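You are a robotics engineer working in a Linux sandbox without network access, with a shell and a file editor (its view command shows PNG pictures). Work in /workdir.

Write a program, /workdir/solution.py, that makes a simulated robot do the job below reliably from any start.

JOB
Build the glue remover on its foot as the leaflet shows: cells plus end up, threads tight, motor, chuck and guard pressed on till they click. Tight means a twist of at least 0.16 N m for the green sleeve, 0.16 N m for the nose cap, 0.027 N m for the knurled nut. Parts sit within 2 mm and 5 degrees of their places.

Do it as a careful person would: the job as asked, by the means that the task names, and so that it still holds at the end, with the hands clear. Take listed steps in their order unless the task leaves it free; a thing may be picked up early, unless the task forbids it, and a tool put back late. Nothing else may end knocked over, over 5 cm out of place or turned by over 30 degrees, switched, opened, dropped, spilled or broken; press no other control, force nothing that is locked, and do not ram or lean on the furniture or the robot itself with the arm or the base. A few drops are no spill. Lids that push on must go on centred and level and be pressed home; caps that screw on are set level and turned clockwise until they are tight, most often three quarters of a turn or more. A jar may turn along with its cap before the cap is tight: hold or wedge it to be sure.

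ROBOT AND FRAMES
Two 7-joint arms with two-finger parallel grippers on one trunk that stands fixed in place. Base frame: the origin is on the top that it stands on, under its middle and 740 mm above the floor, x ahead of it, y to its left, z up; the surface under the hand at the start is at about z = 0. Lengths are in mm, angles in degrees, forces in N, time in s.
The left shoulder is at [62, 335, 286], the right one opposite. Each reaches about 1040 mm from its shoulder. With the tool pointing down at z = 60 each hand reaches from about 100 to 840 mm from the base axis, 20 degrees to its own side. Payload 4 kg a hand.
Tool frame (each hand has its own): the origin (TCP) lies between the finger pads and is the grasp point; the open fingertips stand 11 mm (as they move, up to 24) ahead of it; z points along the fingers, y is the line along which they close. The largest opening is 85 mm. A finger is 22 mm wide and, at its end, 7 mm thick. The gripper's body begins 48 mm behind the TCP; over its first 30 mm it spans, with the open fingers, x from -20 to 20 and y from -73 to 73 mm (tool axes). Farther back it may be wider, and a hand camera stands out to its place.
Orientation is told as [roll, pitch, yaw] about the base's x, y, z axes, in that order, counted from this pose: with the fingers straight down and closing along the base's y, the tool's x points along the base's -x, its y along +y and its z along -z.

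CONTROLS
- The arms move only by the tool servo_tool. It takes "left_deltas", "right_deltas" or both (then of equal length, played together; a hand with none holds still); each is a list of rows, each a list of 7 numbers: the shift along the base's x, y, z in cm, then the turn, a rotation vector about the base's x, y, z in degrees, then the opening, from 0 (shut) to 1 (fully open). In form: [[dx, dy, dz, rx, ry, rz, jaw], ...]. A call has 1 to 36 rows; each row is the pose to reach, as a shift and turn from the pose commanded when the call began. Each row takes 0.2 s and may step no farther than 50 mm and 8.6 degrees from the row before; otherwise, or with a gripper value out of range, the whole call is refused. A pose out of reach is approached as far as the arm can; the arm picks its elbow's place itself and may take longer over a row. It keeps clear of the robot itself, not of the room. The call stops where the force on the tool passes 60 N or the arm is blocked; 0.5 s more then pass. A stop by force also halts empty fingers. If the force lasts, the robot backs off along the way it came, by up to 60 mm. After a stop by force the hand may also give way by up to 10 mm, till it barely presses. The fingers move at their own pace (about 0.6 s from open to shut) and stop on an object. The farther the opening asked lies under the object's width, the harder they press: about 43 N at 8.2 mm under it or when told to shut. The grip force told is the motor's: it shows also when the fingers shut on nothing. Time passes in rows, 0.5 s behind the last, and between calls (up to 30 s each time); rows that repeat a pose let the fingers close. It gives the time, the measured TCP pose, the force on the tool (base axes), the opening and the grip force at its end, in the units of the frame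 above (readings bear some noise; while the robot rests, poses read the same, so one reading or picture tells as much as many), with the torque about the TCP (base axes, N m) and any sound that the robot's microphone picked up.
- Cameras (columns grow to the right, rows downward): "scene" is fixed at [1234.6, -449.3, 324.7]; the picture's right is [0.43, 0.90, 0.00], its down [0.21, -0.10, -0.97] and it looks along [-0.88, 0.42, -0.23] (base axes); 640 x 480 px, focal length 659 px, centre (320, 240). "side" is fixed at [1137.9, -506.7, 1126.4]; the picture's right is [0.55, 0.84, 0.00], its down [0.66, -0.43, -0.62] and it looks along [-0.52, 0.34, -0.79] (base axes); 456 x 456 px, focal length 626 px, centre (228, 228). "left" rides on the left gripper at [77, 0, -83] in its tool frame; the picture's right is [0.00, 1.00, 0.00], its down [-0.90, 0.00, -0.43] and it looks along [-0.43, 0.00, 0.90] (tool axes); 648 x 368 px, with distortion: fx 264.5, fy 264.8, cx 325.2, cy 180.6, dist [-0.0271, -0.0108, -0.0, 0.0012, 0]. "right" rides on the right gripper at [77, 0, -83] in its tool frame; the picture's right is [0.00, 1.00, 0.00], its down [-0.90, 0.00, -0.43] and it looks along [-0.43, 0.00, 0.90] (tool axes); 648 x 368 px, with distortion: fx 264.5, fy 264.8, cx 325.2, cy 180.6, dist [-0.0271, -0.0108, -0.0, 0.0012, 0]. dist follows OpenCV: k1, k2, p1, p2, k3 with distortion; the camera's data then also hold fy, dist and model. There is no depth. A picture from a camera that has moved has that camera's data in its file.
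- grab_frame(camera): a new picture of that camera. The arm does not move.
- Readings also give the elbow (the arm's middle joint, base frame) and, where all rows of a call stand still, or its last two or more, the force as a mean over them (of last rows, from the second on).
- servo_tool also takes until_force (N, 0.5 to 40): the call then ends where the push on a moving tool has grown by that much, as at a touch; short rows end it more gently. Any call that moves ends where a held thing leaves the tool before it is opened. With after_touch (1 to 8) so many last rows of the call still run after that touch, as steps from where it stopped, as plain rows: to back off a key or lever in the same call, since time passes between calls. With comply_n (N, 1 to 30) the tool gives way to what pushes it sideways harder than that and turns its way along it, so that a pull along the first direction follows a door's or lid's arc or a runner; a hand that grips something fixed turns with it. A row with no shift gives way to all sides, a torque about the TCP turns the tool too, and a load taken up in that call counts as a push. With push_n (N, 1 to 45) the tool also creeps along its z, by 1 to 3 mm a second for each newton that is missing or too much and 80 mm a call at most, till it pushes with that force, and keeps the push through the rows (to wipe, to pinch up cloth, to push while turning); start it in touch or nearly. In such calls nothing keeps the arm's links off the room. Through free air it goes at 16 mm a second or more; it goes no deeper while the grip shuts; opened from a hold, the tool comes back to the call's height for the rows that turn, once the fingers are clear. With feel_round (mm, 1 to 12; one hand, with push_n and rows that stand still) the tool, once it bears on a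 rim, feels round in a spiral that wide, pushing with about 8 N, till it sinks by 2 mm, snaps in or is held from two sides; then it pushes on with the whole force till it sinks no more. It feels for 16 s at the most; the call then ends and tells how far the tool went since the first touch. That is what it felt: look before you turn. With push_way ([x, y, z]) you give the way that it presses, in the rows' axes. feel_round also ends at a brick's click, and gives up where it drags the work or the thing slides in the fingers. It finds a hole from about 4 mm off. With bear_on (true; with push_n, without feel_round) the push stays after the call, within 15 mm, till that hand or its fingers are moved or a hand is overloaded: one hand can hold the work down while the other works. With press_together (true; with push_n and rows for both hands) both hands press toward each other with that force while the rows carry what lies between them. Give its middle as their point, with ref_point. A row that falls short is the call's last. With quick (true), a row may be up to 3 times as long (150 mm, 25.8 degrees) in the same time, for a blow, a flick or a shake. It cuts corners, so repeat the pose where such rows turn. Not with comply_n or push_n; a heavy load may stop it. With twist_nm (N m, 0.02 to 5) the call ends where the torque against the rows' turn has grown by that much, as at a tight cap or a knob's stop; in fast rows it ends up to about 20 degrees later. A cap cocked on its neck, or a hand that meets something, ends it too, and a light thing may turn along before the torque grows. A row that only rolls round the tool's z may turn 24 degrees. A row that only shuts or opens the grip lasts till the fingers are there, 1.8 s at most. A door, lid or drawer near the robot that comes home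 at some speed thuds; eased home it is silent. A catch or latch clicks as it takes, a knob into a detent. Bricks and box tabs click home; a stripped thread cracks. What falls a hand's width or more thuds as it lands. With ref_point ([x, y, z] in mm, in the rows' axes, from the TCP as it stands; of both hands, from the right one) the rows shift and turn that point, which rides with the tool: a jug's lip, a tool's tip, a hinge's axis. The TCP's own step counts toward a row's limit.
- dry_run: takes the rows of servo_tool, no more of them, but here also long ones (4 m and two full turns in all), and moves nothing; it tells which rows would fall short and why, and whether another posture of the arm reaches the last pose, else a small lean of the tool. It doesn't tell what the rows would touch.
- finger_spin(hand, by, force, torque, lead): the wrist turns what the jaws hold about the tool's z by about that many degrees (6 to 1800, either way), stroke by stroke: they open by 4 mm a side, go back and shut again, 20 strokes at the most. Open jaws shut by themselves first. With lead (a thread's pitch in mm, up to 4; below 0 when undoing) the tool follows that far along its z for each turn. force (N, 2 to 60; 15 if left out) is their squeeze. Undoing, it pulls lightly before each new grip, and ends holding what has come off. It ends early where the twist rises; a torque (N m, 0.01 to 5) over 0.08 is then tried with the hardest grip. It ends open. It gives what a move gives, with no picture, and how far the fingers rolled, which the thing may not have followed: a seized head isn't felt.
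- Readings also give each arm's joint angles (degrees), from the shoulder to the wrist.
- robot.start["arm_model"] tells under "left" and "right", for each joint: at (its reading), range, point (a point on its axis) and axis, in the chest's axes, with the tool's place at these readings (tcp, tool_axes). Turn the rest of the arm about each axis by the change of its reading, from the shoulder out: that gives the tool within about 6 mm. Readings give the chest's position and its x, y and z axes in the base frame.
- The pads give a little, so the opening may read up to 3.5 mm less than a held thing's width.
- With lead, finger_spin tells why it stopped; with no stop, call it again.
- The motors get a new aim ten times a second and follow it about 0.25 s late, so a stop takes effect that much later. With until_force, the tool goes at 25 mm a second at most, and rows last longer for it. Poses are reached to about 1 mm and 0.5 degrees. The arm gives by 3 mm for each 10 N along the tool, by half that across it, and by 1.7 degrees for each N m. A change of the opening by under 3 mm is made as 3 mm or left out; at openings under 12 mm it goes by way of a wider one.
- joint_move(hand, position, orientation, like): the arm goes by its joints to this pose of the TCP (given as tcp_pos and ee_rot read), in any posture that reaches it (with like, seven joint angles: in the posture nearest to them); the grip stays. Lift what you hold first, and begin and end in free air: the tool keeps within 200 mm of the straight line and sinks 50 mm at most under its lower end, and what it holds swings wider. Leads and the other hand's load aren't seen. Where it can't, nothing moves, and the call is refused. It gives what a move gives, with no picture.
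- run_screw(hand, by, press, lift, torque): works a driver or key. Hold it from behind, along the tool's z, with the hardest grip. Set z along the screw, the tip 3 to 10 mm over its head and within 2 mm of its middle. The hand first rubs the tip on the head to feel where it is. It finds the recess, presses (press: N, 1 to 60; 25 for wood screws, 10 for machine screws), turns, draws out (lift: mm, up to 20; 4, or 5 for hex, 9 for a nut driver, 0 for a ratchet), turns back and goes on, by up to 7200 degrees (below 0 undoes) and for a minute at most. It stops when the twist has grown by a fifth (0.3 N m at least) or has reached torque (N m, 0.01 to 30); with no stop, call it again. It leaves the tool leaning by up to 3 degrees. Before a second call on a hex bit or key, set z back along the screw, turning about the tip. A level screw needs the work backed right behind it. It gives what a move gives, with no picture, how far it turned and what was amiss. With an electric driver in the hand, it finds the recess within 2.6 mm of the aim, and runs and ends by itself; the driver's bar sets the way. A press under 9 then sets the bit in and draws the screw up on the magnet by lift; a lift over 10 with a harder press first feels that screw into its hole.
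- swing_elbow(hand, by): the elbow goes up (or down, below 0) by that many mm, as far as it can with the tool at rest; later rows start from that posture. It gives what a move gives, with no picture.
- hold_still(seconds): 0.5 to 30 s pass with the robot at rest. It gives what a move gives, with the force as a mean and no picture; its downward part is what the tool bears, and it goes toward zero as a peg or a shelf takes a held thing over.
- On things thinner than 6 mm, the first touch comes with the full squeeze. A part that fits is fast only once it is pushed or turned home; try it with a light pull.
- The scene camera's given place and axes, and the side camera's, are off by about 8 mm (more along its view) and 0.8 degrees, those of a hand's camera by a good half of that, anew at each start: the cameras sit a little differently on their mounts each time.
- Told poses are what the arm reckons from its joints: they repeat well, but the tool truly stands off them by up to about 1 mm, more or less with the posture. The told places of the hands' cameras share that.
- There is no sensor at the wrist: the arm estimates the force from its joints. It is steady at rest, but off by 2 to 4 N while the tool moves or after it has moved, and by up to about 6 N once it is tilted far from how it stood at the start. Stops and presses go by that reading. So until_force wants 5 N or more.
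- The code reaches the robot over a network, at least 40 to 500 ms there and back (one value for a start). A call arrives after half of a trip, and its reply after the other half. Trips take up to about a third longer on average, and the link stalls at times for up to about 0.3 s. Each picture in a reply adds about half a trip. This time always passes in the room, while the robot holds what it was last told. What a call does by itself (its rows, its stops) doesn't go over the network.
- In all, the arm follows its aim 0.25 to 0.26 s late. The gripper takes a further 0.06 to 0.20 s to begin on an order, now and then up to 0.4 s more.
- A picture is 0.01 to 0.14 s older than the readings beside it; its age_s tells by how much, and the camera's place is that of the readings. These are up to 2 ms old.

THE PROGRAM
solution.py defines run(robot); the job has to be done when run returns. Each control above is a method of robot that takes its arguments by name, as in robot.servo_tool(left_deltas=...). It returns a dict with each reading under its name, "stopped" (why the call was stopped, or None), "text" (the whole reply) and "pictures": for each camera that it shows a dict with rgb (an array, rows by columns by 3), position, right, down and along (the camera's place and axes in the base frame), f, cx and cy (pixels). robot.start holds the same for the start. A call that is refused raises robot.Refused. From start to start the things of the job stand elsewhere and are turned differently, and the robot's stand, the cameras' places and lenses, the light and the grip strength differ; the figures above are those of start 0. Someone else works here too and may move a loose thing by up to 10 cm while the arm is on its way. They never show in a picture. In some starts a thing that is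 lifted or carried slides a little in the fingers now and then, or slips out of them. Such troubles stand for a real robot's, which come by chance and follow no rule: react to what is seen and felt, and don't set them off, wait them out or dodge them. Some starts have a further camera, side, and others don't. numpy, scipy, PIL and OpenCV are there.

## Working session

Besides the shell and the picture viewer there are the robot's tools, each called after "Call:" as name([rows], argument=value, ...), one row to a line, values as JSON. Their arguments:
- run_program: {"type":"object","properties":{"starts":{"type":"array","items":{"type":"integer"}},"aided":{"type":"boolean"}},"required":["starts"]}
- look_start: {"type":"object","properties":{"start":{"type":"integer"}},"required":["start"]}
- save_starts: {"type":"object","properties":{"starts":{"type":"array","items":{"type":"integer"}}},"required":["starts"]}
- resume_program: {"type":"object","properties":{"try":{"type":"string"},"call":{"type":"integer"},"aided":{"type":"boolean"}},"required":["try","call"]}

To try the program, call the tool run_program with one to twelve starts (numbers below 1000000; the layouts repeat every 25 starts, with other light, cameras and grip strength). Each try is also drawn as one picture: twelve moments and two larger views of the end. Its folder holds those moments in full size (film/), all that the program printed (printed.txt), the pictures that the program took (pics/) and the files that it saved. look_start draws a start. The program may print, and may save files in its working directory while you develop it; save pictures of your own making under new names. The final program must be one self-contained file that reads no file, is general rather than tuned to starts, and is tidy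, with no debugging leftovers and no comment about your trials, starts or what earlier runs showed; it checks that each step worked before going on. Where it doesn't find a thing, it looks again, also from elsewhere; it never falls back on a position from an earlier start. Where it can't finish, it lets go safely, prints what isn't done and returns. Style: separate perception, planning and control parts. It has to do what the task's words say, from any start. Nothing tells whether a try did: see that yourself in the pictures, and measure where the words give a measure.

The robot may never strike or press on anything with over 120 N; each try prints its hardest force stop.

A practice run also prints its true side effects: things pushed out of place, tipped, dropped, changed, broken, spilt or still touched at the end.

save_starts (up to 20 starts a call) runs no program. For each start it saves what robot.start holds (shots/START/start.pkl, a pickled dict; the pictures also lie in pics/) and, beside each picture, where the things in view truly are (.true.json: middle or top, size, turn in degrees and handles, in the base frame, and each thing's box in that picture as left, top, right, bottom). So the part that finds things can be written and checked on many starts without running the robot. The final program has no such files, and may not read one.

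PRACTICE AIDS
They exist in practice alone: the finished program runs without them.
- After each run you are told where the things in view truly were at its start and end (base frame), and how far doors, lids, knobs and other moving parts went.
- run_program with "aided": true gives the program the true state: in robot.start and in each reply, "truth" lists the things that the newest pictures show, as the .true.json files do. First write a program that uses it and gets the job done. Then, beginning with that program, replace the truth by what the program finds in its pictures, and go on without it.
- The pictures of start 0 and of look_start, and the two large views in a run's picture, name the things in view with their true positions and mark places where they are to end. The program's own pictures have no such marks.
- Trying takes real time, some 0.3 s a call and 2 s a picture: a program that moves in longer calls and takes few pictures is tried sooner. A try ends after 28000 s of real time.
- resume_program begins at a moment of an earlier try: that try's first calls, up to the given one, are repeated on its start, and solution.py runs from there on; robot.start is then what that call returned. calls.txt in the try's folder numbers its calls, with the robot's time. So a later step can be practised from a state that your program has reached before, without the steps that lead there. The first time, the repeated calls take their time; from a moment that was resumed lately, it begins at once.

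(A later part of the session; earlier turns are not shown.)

```bash
cd /workdir; cat src/70_control.py src/80_looking.py
```

```text
# ======================================================================================
# Control: one arm with its hand and camera
# ======================================================================================

class Setback(Exception):
    """A step didn't work; it may be tried again."""


class NoWay(Setback):
    """An arm can't get to where it is wanted."""


class Arm:
    OPEN = 85.0

    def __init__(self, robot, side):
        self.robot, self.side = robot, side
        self.chain, self.snapped = Chain(robot.start, side), False
        self._read(robot.start)
        self.aim, self.opening = self.pose, min(self.width, self.OPEN)
        first = View(robot.start["pictures"][side])
        self.told_camera, self.mat = self.pose.inv() @ first.told, first.mat
        self.mount, self.foot = Pose(), None

    def _read(self, reply):
        def reading(name):
            return np.array(reply[self.side + "_" + name], float)

        self.reply = reply
        self.pose = Pose(reading("tcp_pos"),
                         Rotation.from_euler("xyz", reading("ee_rot"), degrees=True).as_matrix() @ TOOL_DOWN)
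        self.q, self.force, self.width = reading("joint angles"), reading("wrist_force"), float(reading("grip_width"))
        self.snapped |= any(sound in str(reply.get("heard")) for sound in ("snap", "click"))

    @property
    def camera(self):
        """The camera's pose in the tool frame."""
        return self.told_camera @ self.mount

    def said(self, word):
        return word in self.reply["text"]

    def view_of(self, picture):
        view = View(picture, self.mount, width=self.width, mat=self.mat)
        view.tool = view.told @ self.told_camera.inv()
        return view

    def look(self):
        return self.view_of(self.robot.grab_frame(camera=self.side)["pictures"][self.side])

    def play(self, poses, opening=None, **options):
        """Send these poses as rows. Returns why the arm stopped early, or None."""
        self.opening = self.opening if opening is None else float(np.clip(opening, 0, self.OPEN))
        for first in range(0, len(poses), 36):
            batch = poses[first:first + 36]
            rows = [[*map(float, (pose.p - self.aim.p) / 10), *map(float, rotvec(pose.R @ self.aim.R.T)),
                     self.opening / self.OPEN] for pose in batch]
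            self._read(self.robot.servo_tool(**{self.side + "_deltas": rows}, **options))
            stopped = self.reply["stopped"] or ("out of reach" if self.said("out of reach") else None)
            if self.said("lies on the row's line"):
                way = [self.aim, *batch]
                self.aim = min((a.toward(b, share) for a, b in zip(way, batch) for share in np.linspace(0, 1, 11)),
                               key=lambda pose: sum(pose.gap(self.pose)))
            else:
                self.aim = self.pose if stopped or "push_n" in options else batch[-1]
            if stopped:
                return stopped
        return None

    def move(self, *goals, step=30.0, turn_step=6.0, rest=0, opening=None, **options):
        """Go through the goals in straight lines, then rest for some rows."""
        poses, last = [], self.aim
        for goal in goals:
            distance, angle = last.gap(goal)
            count = int(max(1, np.ceil(distance / step), np.ceil(angle / turn_step)))
            poses += [last.toward(goal, (k + 1) / count) for k in range(count)]
            last = goal
        return self.play(poses + [last] * rest, opening, **options)

    def grip(self, opening):
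        self.play([self.aim] * 3, opening)
        return self.width

    def sink(self, depth, step, force):
        """Go straight down, in rows of this length, until the tool touches. Tells whether it did."""
        return self.move(self.aim.shifted(-Z * depth), step=step, until_force=force) is not None

    def align(self, point, target):
        """Correct the aim until a point in the tool frame stands over the target."""
        for _ in range(3):
            miss = (target - self.pose(point)) * [1, 1, 0]
            if norm(miss) < 0.35:
                break
            self.play([self.aim.shifted(0.8 * miss)] * 2)

    def push(self, force, poses=None, **options):
        """Press straight down with a force, while going through these poses."""
        self.play(poses or [self.aim] * 6, push_n=float(np.clip(force, 2, 45)), push_way=[0, 0, -1], **options)

    def spin(self, by, thread):
        """Turn what is between the fingers. Gives how far they rolled and whether it is tight."""
        self._read(self.robot.finger_spin(hand=self.side, by=by, force=thread.squeeze, torque=thread.torque,
                                          lead=float(np.copysign(thread.pitch, by))))
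        self.aim, self.opening = self.pose, min(self.width, self.OPEN)
        return float(self.reply.get("fingers rolled", 0.0)), "torque asked" in str(self.reply["stopped"])

    def joint_move(self, q):
        pose = self.chain.pose(q)
        self._read(self.robot.joint_move(hand=self.side, position=pose.p.tolist(),
                                         orientation=angles_of(pose.R @ TOOL_DOWN), like=q.tolist()))
        self.aim = self.pose if self.reply["stopped"] else pose
        if self.reply["stopped"]:
            raise Setback("the %s arm was stopped on its way: %s" % (self.side, self.reply["stopped"]))

    def follow(self, route):
        """Go through postures, in joint moves short enough for the tool to stay near their chord."""
        route = list(route)
        while route:
            p = self.chain.forward(np.linspace(self.q, route[0], 13))[0]
            bows = norm(p - np.linspace(p[0], p[-1], 13)).max() > 110 or p[:, 2].min() < p[[0, -1], 2].min() - 25
            try:
                if not bows:
                    self.joint_move(route[0])
                    route.pop(0)
                    continue
            except self.robot.Refused as refusal:
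                if np.abs(route[0] - self.q).max() < 8:
                    raise Setback("a joint move of the %s arm was refused: %s" % (self.side, refusal))
            route.insert(0, (self.q + route[0]) / 2)
# ======================================================================================
# Control: both arms, getting about and looking
# ======================================================================================

class Crew:
    """The two arms. One works at a time, while the other is parked."""

    SURVEY = [(-280, -130), (0, -130), (280, -130), (280, 110), (0, 110), (-280, 110)]
    OUTSKIRTS = [(x, y) for x in (-520, -330, -110, 110, 330, 520) for y in (-260, -30, 200)]

    def __init__(self, robot):
        self.arms = {side: Arm(robot, side) for side in ("left", "right")}
        views = [self.arms[name].view_of(picture) if name in self.arms else View(picture)
                 for name, picture in robot.start["pictures"].items()]
        self.scene = Scene(*self._spot_foot(views), [arm.chain.shoulder for arm in self.arms.values()])
        self.parking = {arm: parking_posture(arm.chain, self.scene.walls()) for arm in self.arms.values()}
        self.arm = self.main = max(self.arms.values(), key=self._elbow_room)

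    def _spot_foot(self, views):
        """Search these views for the foot, and more from above if need be. Gives all views and its pose."""
        grid, more = plan_grid(Pose(), (100, -450), (900, 450)), self._look_round()
        fits = [search_foot(view, grid) for view in views]
        while max(score for score, _ in fits) < 0.48 and (view := next(more, None)):
            views.append(view)
            fits.append(search_foot(view, grid))
        score, foot = max(fits, key=lambda fit: fit[0])
        if score < 0.35:
            raise Setback("the foot is not in sight")
        return views, foot

    def _look_round(self):
        """Pictures to all sides from the raised hands."""
        for arm in self.arms.values():
            arm.move(arm.aim.shifted(Z * max(420 - arm.aim.p[2], 0)))
            for roll in np.sign(arm.q[6]) * np.array([135, 45, -45, -135]):
                arm.joint_move(np.r_[arm.q[:6], roll])
                yield arm.look()

    def _elbow_room(self, arm):
        normal, offset = self.scene.walls()[0]
        shoulder = arm.chain.shoulder
        return min(offset - normal @ shoulder, 400) - abs(norm((self.scene.foot.p - shoulder)[:2]) - 470)

    def other(self, arm):
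        return self.arms["left" if arm.side == "right" else "right"]

    # ---- getting about

    def obstacles(self, arm, but=None, parked=True):
        other = self.other(arm)
        points = [pose(shape.points) for shape, pose in self.scene.things(but)]
        if not self.scene.loose and self.scene.block is None:
            points.append(plan_grid(self.scene.foot, (-400, -300), (400, 300))[::8, ::8].reshape(-1, 3) + Z * 50)
        return Obstacles(arm.chain, self.scene.walls(), balls_of(other.chain, self.parking[other] if parked else other.q),
                         np.vstack(points))

    def workers(self, but=None):
        """Both arms as the planner needs them; a change of arms costs extra."""
        return [Worker(arm.side, self.obstacles(arm, but), arm.q, 1.5 * (arm is not self.main) + 0.5 * (arm is not self.arm))
                for arm in (self.main, self.other(self.main))]

    def rise(self, load=None):
        """Lift the hand straight up until it is clear of the things."""
        arm, obstacles = self.arm, self.obstacles(self.arm)
        for _ in range(6):
            if obstacles.arm_gap(arm.q, load=load)[0] >= min(5.0, obstacles.arm_gap(arm.q, with_hand=False)[0]):
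                break
            arm.move(arm.aim.shifted(Z * 35), step=12)

    def go(self, postures, load=None):
        """Move to the first of these postures that there is a way to."""
        self.rise(load)
        obstacles = self.obstacles(self.arm, parked=False)
        for q in postures[:5]:
            route = obstacles.route(self.arm.q, q, load)
            if route is not None:
                return self.arm.follow(route)
        raise NoWay("the %s arm finds no way there" % self.arm.side)

    def park(self, arm):
        if np.abs(arm.q - self.parking[arm])[:6].max() > 8:
            working, self.arm = self.arm, arm
            self.go([np.r_[self.parking[arm][:6], arm.q[6].clip(-120, 120)]])
            self.arm = working

    def use(self, side):
        """Make this the working arm, and give it."""
        arm = self.arms[side]
        self.park(self.other(arm))
        self.arm = arm
        if arm.foot is None:
            self.calibrate(arm)
        self.scene.rebase(arm.foot)
        return arm

    # ---- looking

    def view_options(self, arm, target, distance, slant, earlier=(), but=None, along=None):
        """Ranked postures for a clear view of the target, unlike the earlier ones, best along a line."""
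        options = []
        for stretch in (1.0, 1.25, 1.6):
            poses, directions = viewpoints(arm.camera, target, distance * stretch)
            costs = np.abs(np.degrees(np.arccos(-directions[:, 2].clip(-1, 1))) - slant) / 30 + 3 * (stretch - 1)
            for view in earlier:
                before = unit(target - view.camera.p)
                costs += 3 * np.maximum(0, 1 - norm(directions - before) / 0.75)
                if but is not None and but.radius < 3 and along is None:
                    costs += 2.5 * np.abs(unit(directions[:, :2]) @ unit(before[:2]))
            if along is not None:
                costs += 2 * np.maximum(0, 0.5 - np.abs(directions @ along))
            sight = target - directions[:, None] * np.linspace(12, distance, 30)[:, None]
            for shape, pose in self.scene.things(but):
                costs += 4 * shape.contains(pose.local(sight)).any(1)
            options += rated_postures(self.obstacles(arm), arm.q, poses, costs)
            if options and min(cost for cost, _ in options) < 2.5:
                break
        return sorted(options, key=lambda option: option[0])

    def observe(self, *aim, **details):
        """A picture as view_options describes it, by the working arm if that can get a good one."""
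        options = self.view_options(self.arm, *aim, **details)
        if self.arm.foot is not None and (not options or options[0][0] > 4):
            other = self.other(self.arm)
            others = self.view_options(other, *aim, **details)
            if others and (not options or others[0][0] + (0.5 if other is self.main else 2.5) < options[0][0]):
                self.use(other.side)
                options = self.view_options(self.arm, *aim, **details)
        if self.arm.opening < 60:
            self.rise()
            self.arm.grip(Arm.OPEN)
        self.go([q for _, q in options])
        return self.arm.look()

    def calibrate(self, arm):
        """Learn how the camera sits on the hand and where the foot is, from the foot's screws."""
        scene, views, sightings = self.scene, [], []
        for count, (distance, slant) in enumerate([(300, 0), (185, 25), (185, 25), (185, 25), (185, 42), (185, 25)] * 2):
            view = self.observe(scene.foot(Z * 32), distance, slant, views[1:][-2:])
            views.append(view)
            tower = scene.tower()[1:]
            score, seen = fit_foot_freely(view, scene.foot, tower)
            if score < 0.4:
                continue
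            sightings += [(view, index, pixel) for index, pixel in screw_pixels(view, seen, tower)]
            if len(sightings) >= 3:
                arm.mount, foot, miss = solve_mount(sightings, scene.foot)
                view.camera = view.told @ arm.mount
                if self.other(arm).foot is None:
                    scene.foot = foot
                if count >= 5 and len(sightings) >= 18 and miss < 0.6:
                    arm.foot = foot
                    return
        raise Setback("the %s camera could not be checked against the foot" % arm.side)

    def overviews(self, places, distance, slant):
        """Pictures of these places on the table, as far as the arms can get them."""
        view = None
        for place in places:
            try:
                again = view is not None and norm((view.at_height(view.centre, 0) - place)[:2]) < 60
                view = self.observe(place * [1, 1, 0], distance, 25 if again else slant, [view] if again else [])
                yield place, view
            except Setback as setback:
                print("No picture of one place:", setback)

    def survey(self):
        """Look over the whole table."""
        scene = self.scene
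        views = [view for _, view in self.overviews([scene.foot([x, y, 0]) for x, y in self.SURVEY], 330, 0)]
        score, leaflet = search_leaflet(views, scene.foot)
        if score > 0.7:
            scene.leaflet = leaflet
        ratings = scene.update(views, plan_grid(scene.foot, (-500, -340), (500, 330)))
        for part, score in ratings.items():
            if score < 0.3 or part.stand and not scene.on_stand(part, scene.loose[part], scene.block):
                scene.loose.pop(part, None)
                self.find(part)

    def examine(self, part):
        """Look closely at a loose part, until its pose is sure. Tells whether it was there."""
        scene, views = self.scene, []
        for _ in range(7):
            believed = scene.loose[part]
            target, along = believed(part.shape.middle), believed.axis if lies(believed) else None
            slant = 42 if along is not None or len(views) > 1 else 0 if part.keyed and not views else 25
            try:
                views.append(self.observe(target, 165, slant, views, part, along))
            except NoWay:
                scene.rule_out(part, believed)
                return False
            if len(views) < 2:
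                continue
            scene.follow_block(views, scene.grid_round(target, 230))
            believed = scene.loose[part]
            scene.forget(part)
            if not scene.on_tower(part, believed):
                scene.search(part, views, scene.grid_round(target, 70), believed, scene.SURE)
            score, pose, lead = scene.identify(part, views, scene.loose.pop(part, believed))
            if score > scene.SURE or score > scene.LIKELY and len(views) < 4:
                scene.loose[part] = pose
                askew = part.leans(pose) or scene.on_tower(part, pose)
                if score > scene.SURE and (lead > 0.06 and len(views) >= 2 + askew or len(views) >= 4):
                    scene.update(views, scene.grid_round(target, 150))
                    scene.sharpen_round(part, views)
                    return part in scene.loose
            else:
                scene.rule_out(part, believed)
                if scene.search(part, views[-1:], scene.grid_round(target, 150)) < scene.SURE:
                    break
                views = views[-1:]
        scene.forget(part)
        return False

    def find(self, part):
        """Find a loose part and take its exact pose; search the table if it isn't where it was."""
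        scene = self.scene
        last = scene.loose[part].p if part in scene.loose else scene.last_seen.get(part, scene.foot([0, -200, 0]))
        if part not in scene.loose and part not in scene.last_seen and part.stand and scene.block is not None:
            scene.loose[part] = scene.block @ Pose(part.stand)
        if part in scene.loose and self.examine(part):
            return
        if self._spot(part, [last, last], 300, 0, 0.12):
            return
        if norm((last - scene.foot.p)[:2]) < 120:
            scene.loose[part] = scene.seat(part, part.heights.lodged + 6)
            if self.examine(part):
                return
        for places, distance, slant in ((self.SURVEY, 300, 0), (self.OUTSKIRTS, 230, 25)):
            places = sorted((scene.foot([x, y, 0]) for x, y in places), key=lambda p: norm(p - last))
            if self._spot(part, places, distance, slant, scene.LIKELY):
                return
        scene.ruled_out.clear()
        raise Setback("the %s is nowhere to be seen" % part.name)

    def _spot(self, part, places, distance, slant, least):
        """Search pictures of these places for a part, and examine what looks like it. Tells whether it was found."""
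        scene = self.scene
        for place, view in self.overviews(places, distance, slant):
            grid = scene.grid_round(place, distance)
            scene.update([view], grid)
            for _ in range(2):
                if (part in scene.loose or scene.search(part, [view], grid, least=least) > least) and self.examine(part):
                    return True
        return False

    def inspect(self, part):
        """Measure a part on the tower from two sides, and forget it if it isn't there."""
        scene, views, heights = self.scene, [], part.heights
        for _ in range(4):
            target = scene.built[part](Z * max(part.height - 15, part.height / 2))
            view = self.observe(target, 150 + part.shape.reach, 42, views, part)
            view.camera = view.camera.shifted(-scene.misplacement(view, part, [(part.shape, scene.built[part])]))
            views.append(view)
            if len(views) >= 2:
                highest = heights.caught if len(views) == 2 else heights.entry
                score, pose = scene.measure(part, views, np.arange(heights.seat, highest + 3, 2.5))
                if score > (0.1 if part.radius < 3 else 0.25):
                    upside_down = part.shape is CELL and plus_end_lead(views, pose, scene.tower(part)) < -0.2
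                    scene.built[part] = part.reversed(pose) if upside_down else pose
                    return True
        scene.forget(part)
        return False
```

```bash
cd /workdir; cat src/60_planning.py src/62_grasps.py; cat tools/b.sh; ls exp tools
```

```text
# ======================================================================================
# Planning: where to look from
# ======================================================================================

def viewpoints(camera, target, distance):
    """Tool poses that point the camera at the target, and the camera's direction at each."""
    poses, directions = [], []
    for slant, azimuth in itertools.product((0, 25.5, 42, 58), range(0, 360, 30)):
        R = turn(Z * azimuth) @ turn(-Y * slant) @ np.array([Y, X, -Z]).T
        poses.append(Pose(target - R[:, 2] * distance, R) @ camera.inv())
        directions.append(R[:, 2])
    return poses, np.array(directions)


def travel(q, other):
    """A cost for the way between postures."""
    change = np.abs(q - other)
    return change.max(-1) / 400 + change.sum(-1) / 1000


def rated_postures(obstacles, q_now, poses, costs):
    """Free postures for the poses, as (cost, posture)."""
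    index, q = obstacles.chain.postures(poses)
    if not len(index):
        return []
    gap = obstacles.arm_gap(q)
    cost = costs[index] + obstacles.chain.awkwardness(q) + travel(q, q_now) + np.maximum(0, 25 - gap) / 30
    return list(zip(cost[gap > 6], q[gap > 6]))


def parking_posture(chain, walls):
    """A posture high above the arm's own base."""
    options = np.array([[swivel, -12, 0, 66, 0, 108, 90] for swivel in (0, -10, 10, -20, 20)], float)
    gaps = Obstacles(chain, walls, np.zeros((0, 4)), []).arm_gap(options)
    return options[np.minimum(gaps, 45).argmax()]


def balls_of(chain, q):
    return np.vstack([np.c_[chain.balls(q)[0], chain.radii], chain.base])
# ======================================================================================
# Planning: how to hold a part and where to take it
# ======================================================================================

# The tool's pose in the part's frame, the part's width between the pads, and a cost. by_touch tells
# that the fingertips have to rest on something before they shut, and rolls, if given, the only turns
# about the part's axis at which the hold works.
Hold = namedtuple("Hold", "pose width cost by_touch rolls", defaults=(False, None))
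# One carry. above and over are the postures from which the hand goes straight down, at either end,
# and opening gives the fingers' opening at either end.
Carry = namedtuple("Carry", "cost side grasp width by_touch opening above goal over")
# An arm that could do a move: what it has to avoid, its present posture and what choosing it costs.
Worker = namedtuple("Worker", "side obstacles posture extra")

TILTS = (0, 18, 35, 45, 56, 66, 78, 90, 105, 114, 124, 135, 145, 162, 180)
STEEPEST_LEAN = 56
SEAT = None
PAD_BOXES, FINGER_BOXES = [0, 4], [0, 1, 4, 5]


def holds_at(part, tilt, flip, slopes, underfoot, by_neck=False):
    """The best holds from the part's +x side, at one tilt to its axis, that keep the hand off the top
    that it rests on at these slopes. underfoot is the free height under the part at either end."""
    low, high, radius = part.neck if by_neck else (max(part.band[0], 0) if SEAT in slopes else 0.5, part.band[1], part.radius)
    R, width, spared = turn(Y * tilt) @ TOOL_DOWN @ turn(Z * flip), 2 * radius, (0, low) if by_neck else part.spared
    boxes, tip = hand_boxes(width, width + 12), fingertip(width)
    by_touch = underfoot[0] + part.lift(slopes[0]) + part.lift(180 - slopes[0]) < 5
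    ends = np.outer([min(low, part.band[0]), high], R[2])
    across, along = (a.ravel() for a in np.meshgrid(np.arange(round(ends[:, 0].min()) - 11, ends[:, 0].max() + 11),
                                                    np.arange(ends[:, 2].min(), ends[:, 2].max() + 20, 0.4) - tip))
    places = across[:, None] * R[:, 0] + along[:, None] * R[:, 2]
    room = np.full(len(places), 6.0)
    for slope, free in zip(slopes, (underfoot[0] + by_touch, underfoot[1])):
        normal, level, used = (Z, part.band[0], boxes[PAD_BOXES]) if slope is SEAT \
            else (turn(Y * slope)[:, 2], 1.0 - part.lift(slope) - free, boxes)
        room = np.minimum(room, places @ normal + (box_corners(used) @ R.T @ normal).min() - level)
    across, along, places, room = (a[room >= 0] for a in (across, along, places, room))

    def inside_pad(start, end, length):
        z = np.arange(start + 0.25, end, 0.5)
        sideways, depth = z * R[2, 0] - across[:, None], tip - (z * R[2, 2] - along[:, None])
        return np.minimum(11 - np.abs(sideways), np.minimum(depth, length - depth)), sideways, depth

    margin, sideways, depth = inside_pad(low, high, 26)
    firm = (margin / min(2.5, 0.7 * part.radius)).clip(0, 1)
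    length = firm.sum(1) * 0.5
    share = firm / (2 * length[:, None] + 1e-6)
    costs = 2.5 * (1 - np.minimum(length / min(high - low, 14), 1)) + 0.03 * np.abs((share * sideways).sum(1)) \
        + 0.02 * np.abs((share * depth).sum(1) - 8) + 0.03 * (6 - room)
    usable = length > (0.6 if by_touch else 0.33) * min(high - low, 12)
    if spared:
        usable &= inside_pad(*spared, 90)[0].max(1) < -0.5
    if not usable.any():
        return []
    holds, bins = [], np.digitize(across, np.linspace(across[usable].min(), across[usable].max(), 6)[1:-1])
    for k in set(bins[usable]):
        best = np.argmin(costs + 100 * ~(usable & (bins == k)))
        pose = Pose(places[best], R)
        if box_gap(np.delete(boxes, FINGER_BOXES, 0), pose.local(part.shape.points)) > 0:
            holds.append(Hold(pose, width, costs[best] + 0.8 * by_neck, by_touch))
    return holds


def end_holds(part):
    """Holds by both ends, for a lying part that has no room beside it or lies crosswise far away."""
    length, holds = part.shape.high[2], []
    for lean, flip, offset in itertools.product((0, -20, 20, -40, 40), (0, 180), (0, -4, 4, -7, 7)):
        R = turn(Z * lean) @ np.array([-Y, Z, -X]).T @ turn(Z * flip)
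        lowest = (offset * R[0, 0] - 11 * abs(R[0, 0]) + part.radius - 1.0) / -R[0, 2]
        if lowest > 2.5 and length < 72:
            pose = Pose(Z * length / 2 + R @ [offset, 0, min(lowest, 9.0) - fingertip(length)], R)
            holds.append(Hold(pose, length, 2.0 + abs(offset) / 8 + abs(lean) / 45 + max(0, 5 - lowest) / 3))
    return holds


def holds_for(part, slopes, underfoot):
    """Holds that take a part from resting at one slope to resting at another, or to its seat; best first."""
    start, goal = slopes
    if part.knobs and start < 40 and underfoot[0] < 3:
        pose = Pose(Z * (part.height + fingertip(part.knobs)), TOOL_DOWN)
        return [Hold(pose, part.knobs, 1.0, True, (90, 270))] * (not goal)
    lying = abs(start - SIDE) < 10 and goal == SIDE
    holds = end_holds(part) if lying and not part.flat else []
    for tilt, flip in itertools.product(TILTS, (0, 180)):
        leans = [abs(tilt - start), tilt / 2 if goal is SEAT else abs(tilt - goal)]
        if max(leans) <= STEEPEST_LEAN and not (flip and tilt % 180 == 0):
            extra = tilt / 70 + 1.2 * (flip > 0) if goal is SEAT else sum(leans) / 90
            for by_neck in (False, True)[:1 + (part.neck is not None and lying)]:
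                holds += [hold._replace(cost=hold.cost + extra)
                          for hold in holds_at(part, tilt, flip, slopes, underfoot, by_neck)]
    return sorted(holds, key=lambda hold: hold.cost)


def approaches(obstacles, poses, least_lift, load=None, elbow_room=40.0):
    """Ways to come straight down to these tool poses, as (index of the pose, raised posture, cost)."""
    chain, (p, R) = obstacles.chain, stacked(poses)
    index, q = chain.postures(poses)
    found = [(index[:0], q[:0], np.zeros(0))]
    costs = chain.awkwardness(q) if len(q) else None
    for lift in (0, least_lift / 2, least_lift, least_lift + 50, least_lift + 110):
        if not len(q):
            break
        q, reached = chain.solve(p[index] + Z * lift, R[index], q, 4)
        gap = obstacles.arm_gap(q, with_hand=False)
        costs = costs + np.maximum(0, elbow_room - gap) / 70
        alive = reached & (chain.slack(q) > 3) & (gap > 8)
        clear = alive & (obstacles.arm_gap(q, load=load) > 12) if lift >= least_lift else alive & False
        found.append((index[clear], q[clear], costs[clear]))
        index, q, costs = (a[alive & ~clear] for a in (index, q, costs))
    return [np.concatenate([f[k] for f in found]) for k in range(3)]


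def room_to_open(obstacles, tool, width):
    """The opening at which the hand fits at a pose, and a cost for how tight it is; None if it doesn't fit."""
    options = []
    for side_gap, cost in ((7.0, 0.0), (4.0, 0.3), (2.0, 1.0)):
        opening = min(width + 2 * side_gap, 85.0)
        gap = obstacles.hand_gap([tool.shifted(Z * lift) for lift in (0, 8, 20, 45)], hand_boxes(width, opening))
        if gap > 0.6:
            options.append((cost + max(0, 4 - gap) / 2.5, opening))
        if gap > 4:
            break
    return min(options, default=None)


def upper_side(pose):
    """The turn about a part's axis that brings its x to its upper side."""
    return heading(pose.R[2]) if abs(pose.axis[2]) < 0.99 else 0.0


def plan_carry(scene, part, slope, goal, workers):
    """The best carry of a part to a goal pose at this slope, or to its SEAT, where it may be turned
    about the vertical. None if there is no carry."""
    start, things, best = scene.loose[part], workers[0].obstacles, None
    slopes = (slope_of(start) if part.leans(start) else part.rest_of(start), slope)
    underfoot = [scene.underfoot(part, pose) for pose in (start, goal)]
    yaws = np.arange(0, 360, 15 if part.keyed else 30)
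    drop = scene.tower_top(part) + 25 - part.heights.lodged if slope is SEAT else 60
    for hold in holds_for(part, slopes, underfoot):
        if best is not None and best.cost < hold.cost + 1.6:
            break
        rolls = np.array(hold.rolls or upper_side(start) + (yaws if abs(start.axis[2]) > 0.85 else yaws[:1]))
        grasps = [upright((0, 0, 0), roll) @ hold.pose for roll in rolls]
        picks = [(k, room) for k, grasp in enumerate(grasps) if (room := room_to_open(things, start @ grasp, hold.width))]
        if not picks:
            continue
        rest = goal @ upright((0, 0, 0), upper_side(goal))
        goals = [rest.turned(turn(Z * yaw), rest(Z * part.height / 2)) for yaw in yaws]
        places = [(k, room) for k, pose in enumerate(goals) if (room := room_to_open(things, pose @ hold.pose, hold.width))]
        load = np.r_[hold.pose.local(part.shape.middle), part.shape.reach]
        for side, obstacles, q_now, extra in workers if places else ():
            if best is not None and best.cost < hold.cost + extra + 1.0:
                continue
            i, above, pick_costs = approaches(obstacles, [start @ grasps[k] for k, _ in picks], 60, load)
            if not len(i):
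                continue
            j, over, place_costs = approaches(obstacles, [goals[k] @ hold.pose for k, _ in places], drop, load)
            if not len(j):
                continue
            (pick, pick_room), (place, place_room) = (map(np.array, zip(*found)) for found in (picks, places))
            costs = (pick_costs + pick_room[i, 0] + travel(above, q_now) / 2)[:, None] + place_costs \
                + place_room[j, 0] + travel(above[:, None], over) + hold.cost + extra
            if part.keyed and slope is SEAT:
                costs[(rolls[pick[i], None] - yaws[place[j]]) % 180 != 0] = np.inf
            a, b = np.unravel_index(costs.argmin(), costs.shape)
            if costs[a, b] < (best.cost if best else 50):
                roll = upright((0, 0, 0), -rolls[pick[i[a]]])
                best = Carry(costs[a, b], side, grasps[pick[i[a]]], hold.width, hold.by_touch,
                             (pick_room[i[a], 1], place_room[j[b], 1]), above[a], goals[place[j[b]]] @ roll, over[b])
    return best


def plan_stand(poses, lift, workers, elbow_room):
    """The best way down to one of these tool poses, as (side, index of the pose, raised posture), or None."""
    options = []
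    for side, obstacles, q_now, extra in workers:
        index, raised, costs = approaches(obstacles, poses, lift, elbow_room=elbow_room)
        costs = costs + travel(raised, q_now) / 2 + np.abs(raised[:, 6]) / 250 + extra
        options += [(costs[k], side, index[k], raised[k]) for k in np.argsort(costs)[:1]]
    return min(options, key=lambda option: option[0])[1:] if options else None


def free_spots(scene, obstacles, count=2):
    """Roomy places on the table that an arm reaches easily, best first."""
    spots = plan_grid(scene.foot, (-450, -250), (450, 170))[::10, ::10].reshape(-1, 3) * [1, 1, 0] + Z * MAT_TOP
    fixed = np.vstack([obstacles.points, Obstacles.MAST[:2, :3], [pose.p for _, pose in scene.posts]])
    room = cKDTree(fixed[:, :2]).query(spots[:, :2])[0]
    costs = np.maximum(0, 130 - room) / 40 + np.abs(norm((spots - obstacles.chain.shoulder)[:, :2]) - 470) / 150 \
        + norm(spots - scene.foot.p) / 500 + np.maximum(0, -100 - scene.foot.local(spots)[:, 1]) / 200 \
        + 100 * (room < 60) + 100 * (spots[:, 0] < 180)
    chosen = []
    for _ in range(count):
        if costs.min() < 50:
            chosen.append(spots[costs.argmin()])
            costs += 100 * (norm(spots - chosen[-1]) < 130)
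    return chosen


def plan_set_down(scene, part, workers):
    """The best carry of a part to a free spot, or None. A flat part is turned as far upright as one
    carry can, and then stays on its rim or tips over the right way."""
    start = scene.loose[part]
    if part.flat:
        slopes = [UP, 68, 80] + [SIDE] * (SIDE in part.rests) + [part.rest_of(start)]
    else:
        slopes = [SIDE] if part.thin else [UP, SIDE] if slope_of(start) < 45 else [SIDE, UP]
    for slope, fall in itertools.product(slopes, (0, 4)):
        carries = [plan_carry(scene, part, slope, part.resting(slope, spot + Z * fall), [worker])
                   for worker in workers for spot in free_spots(scene, worker.obstacles)]
        if any(carries):
            return min(filter(None, carries), key=lambda carry: carry.cost)
    return None


def plan_toward_seat(scene, part, workers, patient):
    """The next carry of a part: to its seat, or first to a handier spot if that is needed or, when
    patient, clearly easier. Gives the carry and whether it ends at the seat."""
    start, direct = scene.loose[part], None
    if not part.leans(start) and not scene.on_tower(part, start) and (slope_of(start) < 45 or not part.flat):
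        direct = plan_carry(scene, part, SEAT, scene.seat(part, part.heights.lodged), workers)
    if direct and (direct.cost < 5.5 or not patient):
        return direct, True
    detour = plan_set_down(scene, part, workers)
    if direct and (detour is None or direct.cost < detour.cost + 1.5):
        return direct, True
    return detour, False
#!/bin/sh
# dev build; with args RUN PARTINDEX [UNTIL] [NTH]: embeds the state saved there and prints the call to resume from
cd /workdir
if [ -n "$1" ]; then python3 - "$@" <<'PY'
import sys,pickle;sys.path.insert(0,'tools')
from rl import rundir
d=rundir(sys.argv[1]);f=open(d+'/states.pkl','rb');S=[]
while True:
    try:S.append(pickle.load(f))
    except EOFError:break
n,k,s=[e for e in S if e[1]==int(sys.argv[2])][int(sys.argv[4]) if len(sys.argv)>4 else 0]
open('/tmp/resume.py','w').write('RESUME=%r\n'%((n,s,int(sys.argv[3]) if len(sys.argv)>3 else 12),));print(d,'call',n)
PY
python3 tools/build.py /tmp/resume.py exp/log.py exp/trace.py $EXP
else python3 tools/build.py exp/log.py exp/trace.py $EXP; fi
exp:
base.py
d1.py
e1.py
e10.py
e11.py
e12.py
e13.py
e14.py
e15.py
e16.py
e2.py
e3.py
e4.py
e5.py
e6.py
e7.py
e8.py
e9.py
f1.py
f2.py
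kin.py
log.py
trace.py
x.py

tools:
b.sh
build.py
dev.py
dims.py
drops.py
ed.py
feel.py
feet.json
held.py
insp.py
inspdata.py
lay.py
mont.py
names.py
odd.py
p1.py
pics.py
rect.py
rl.py
t.sh
```

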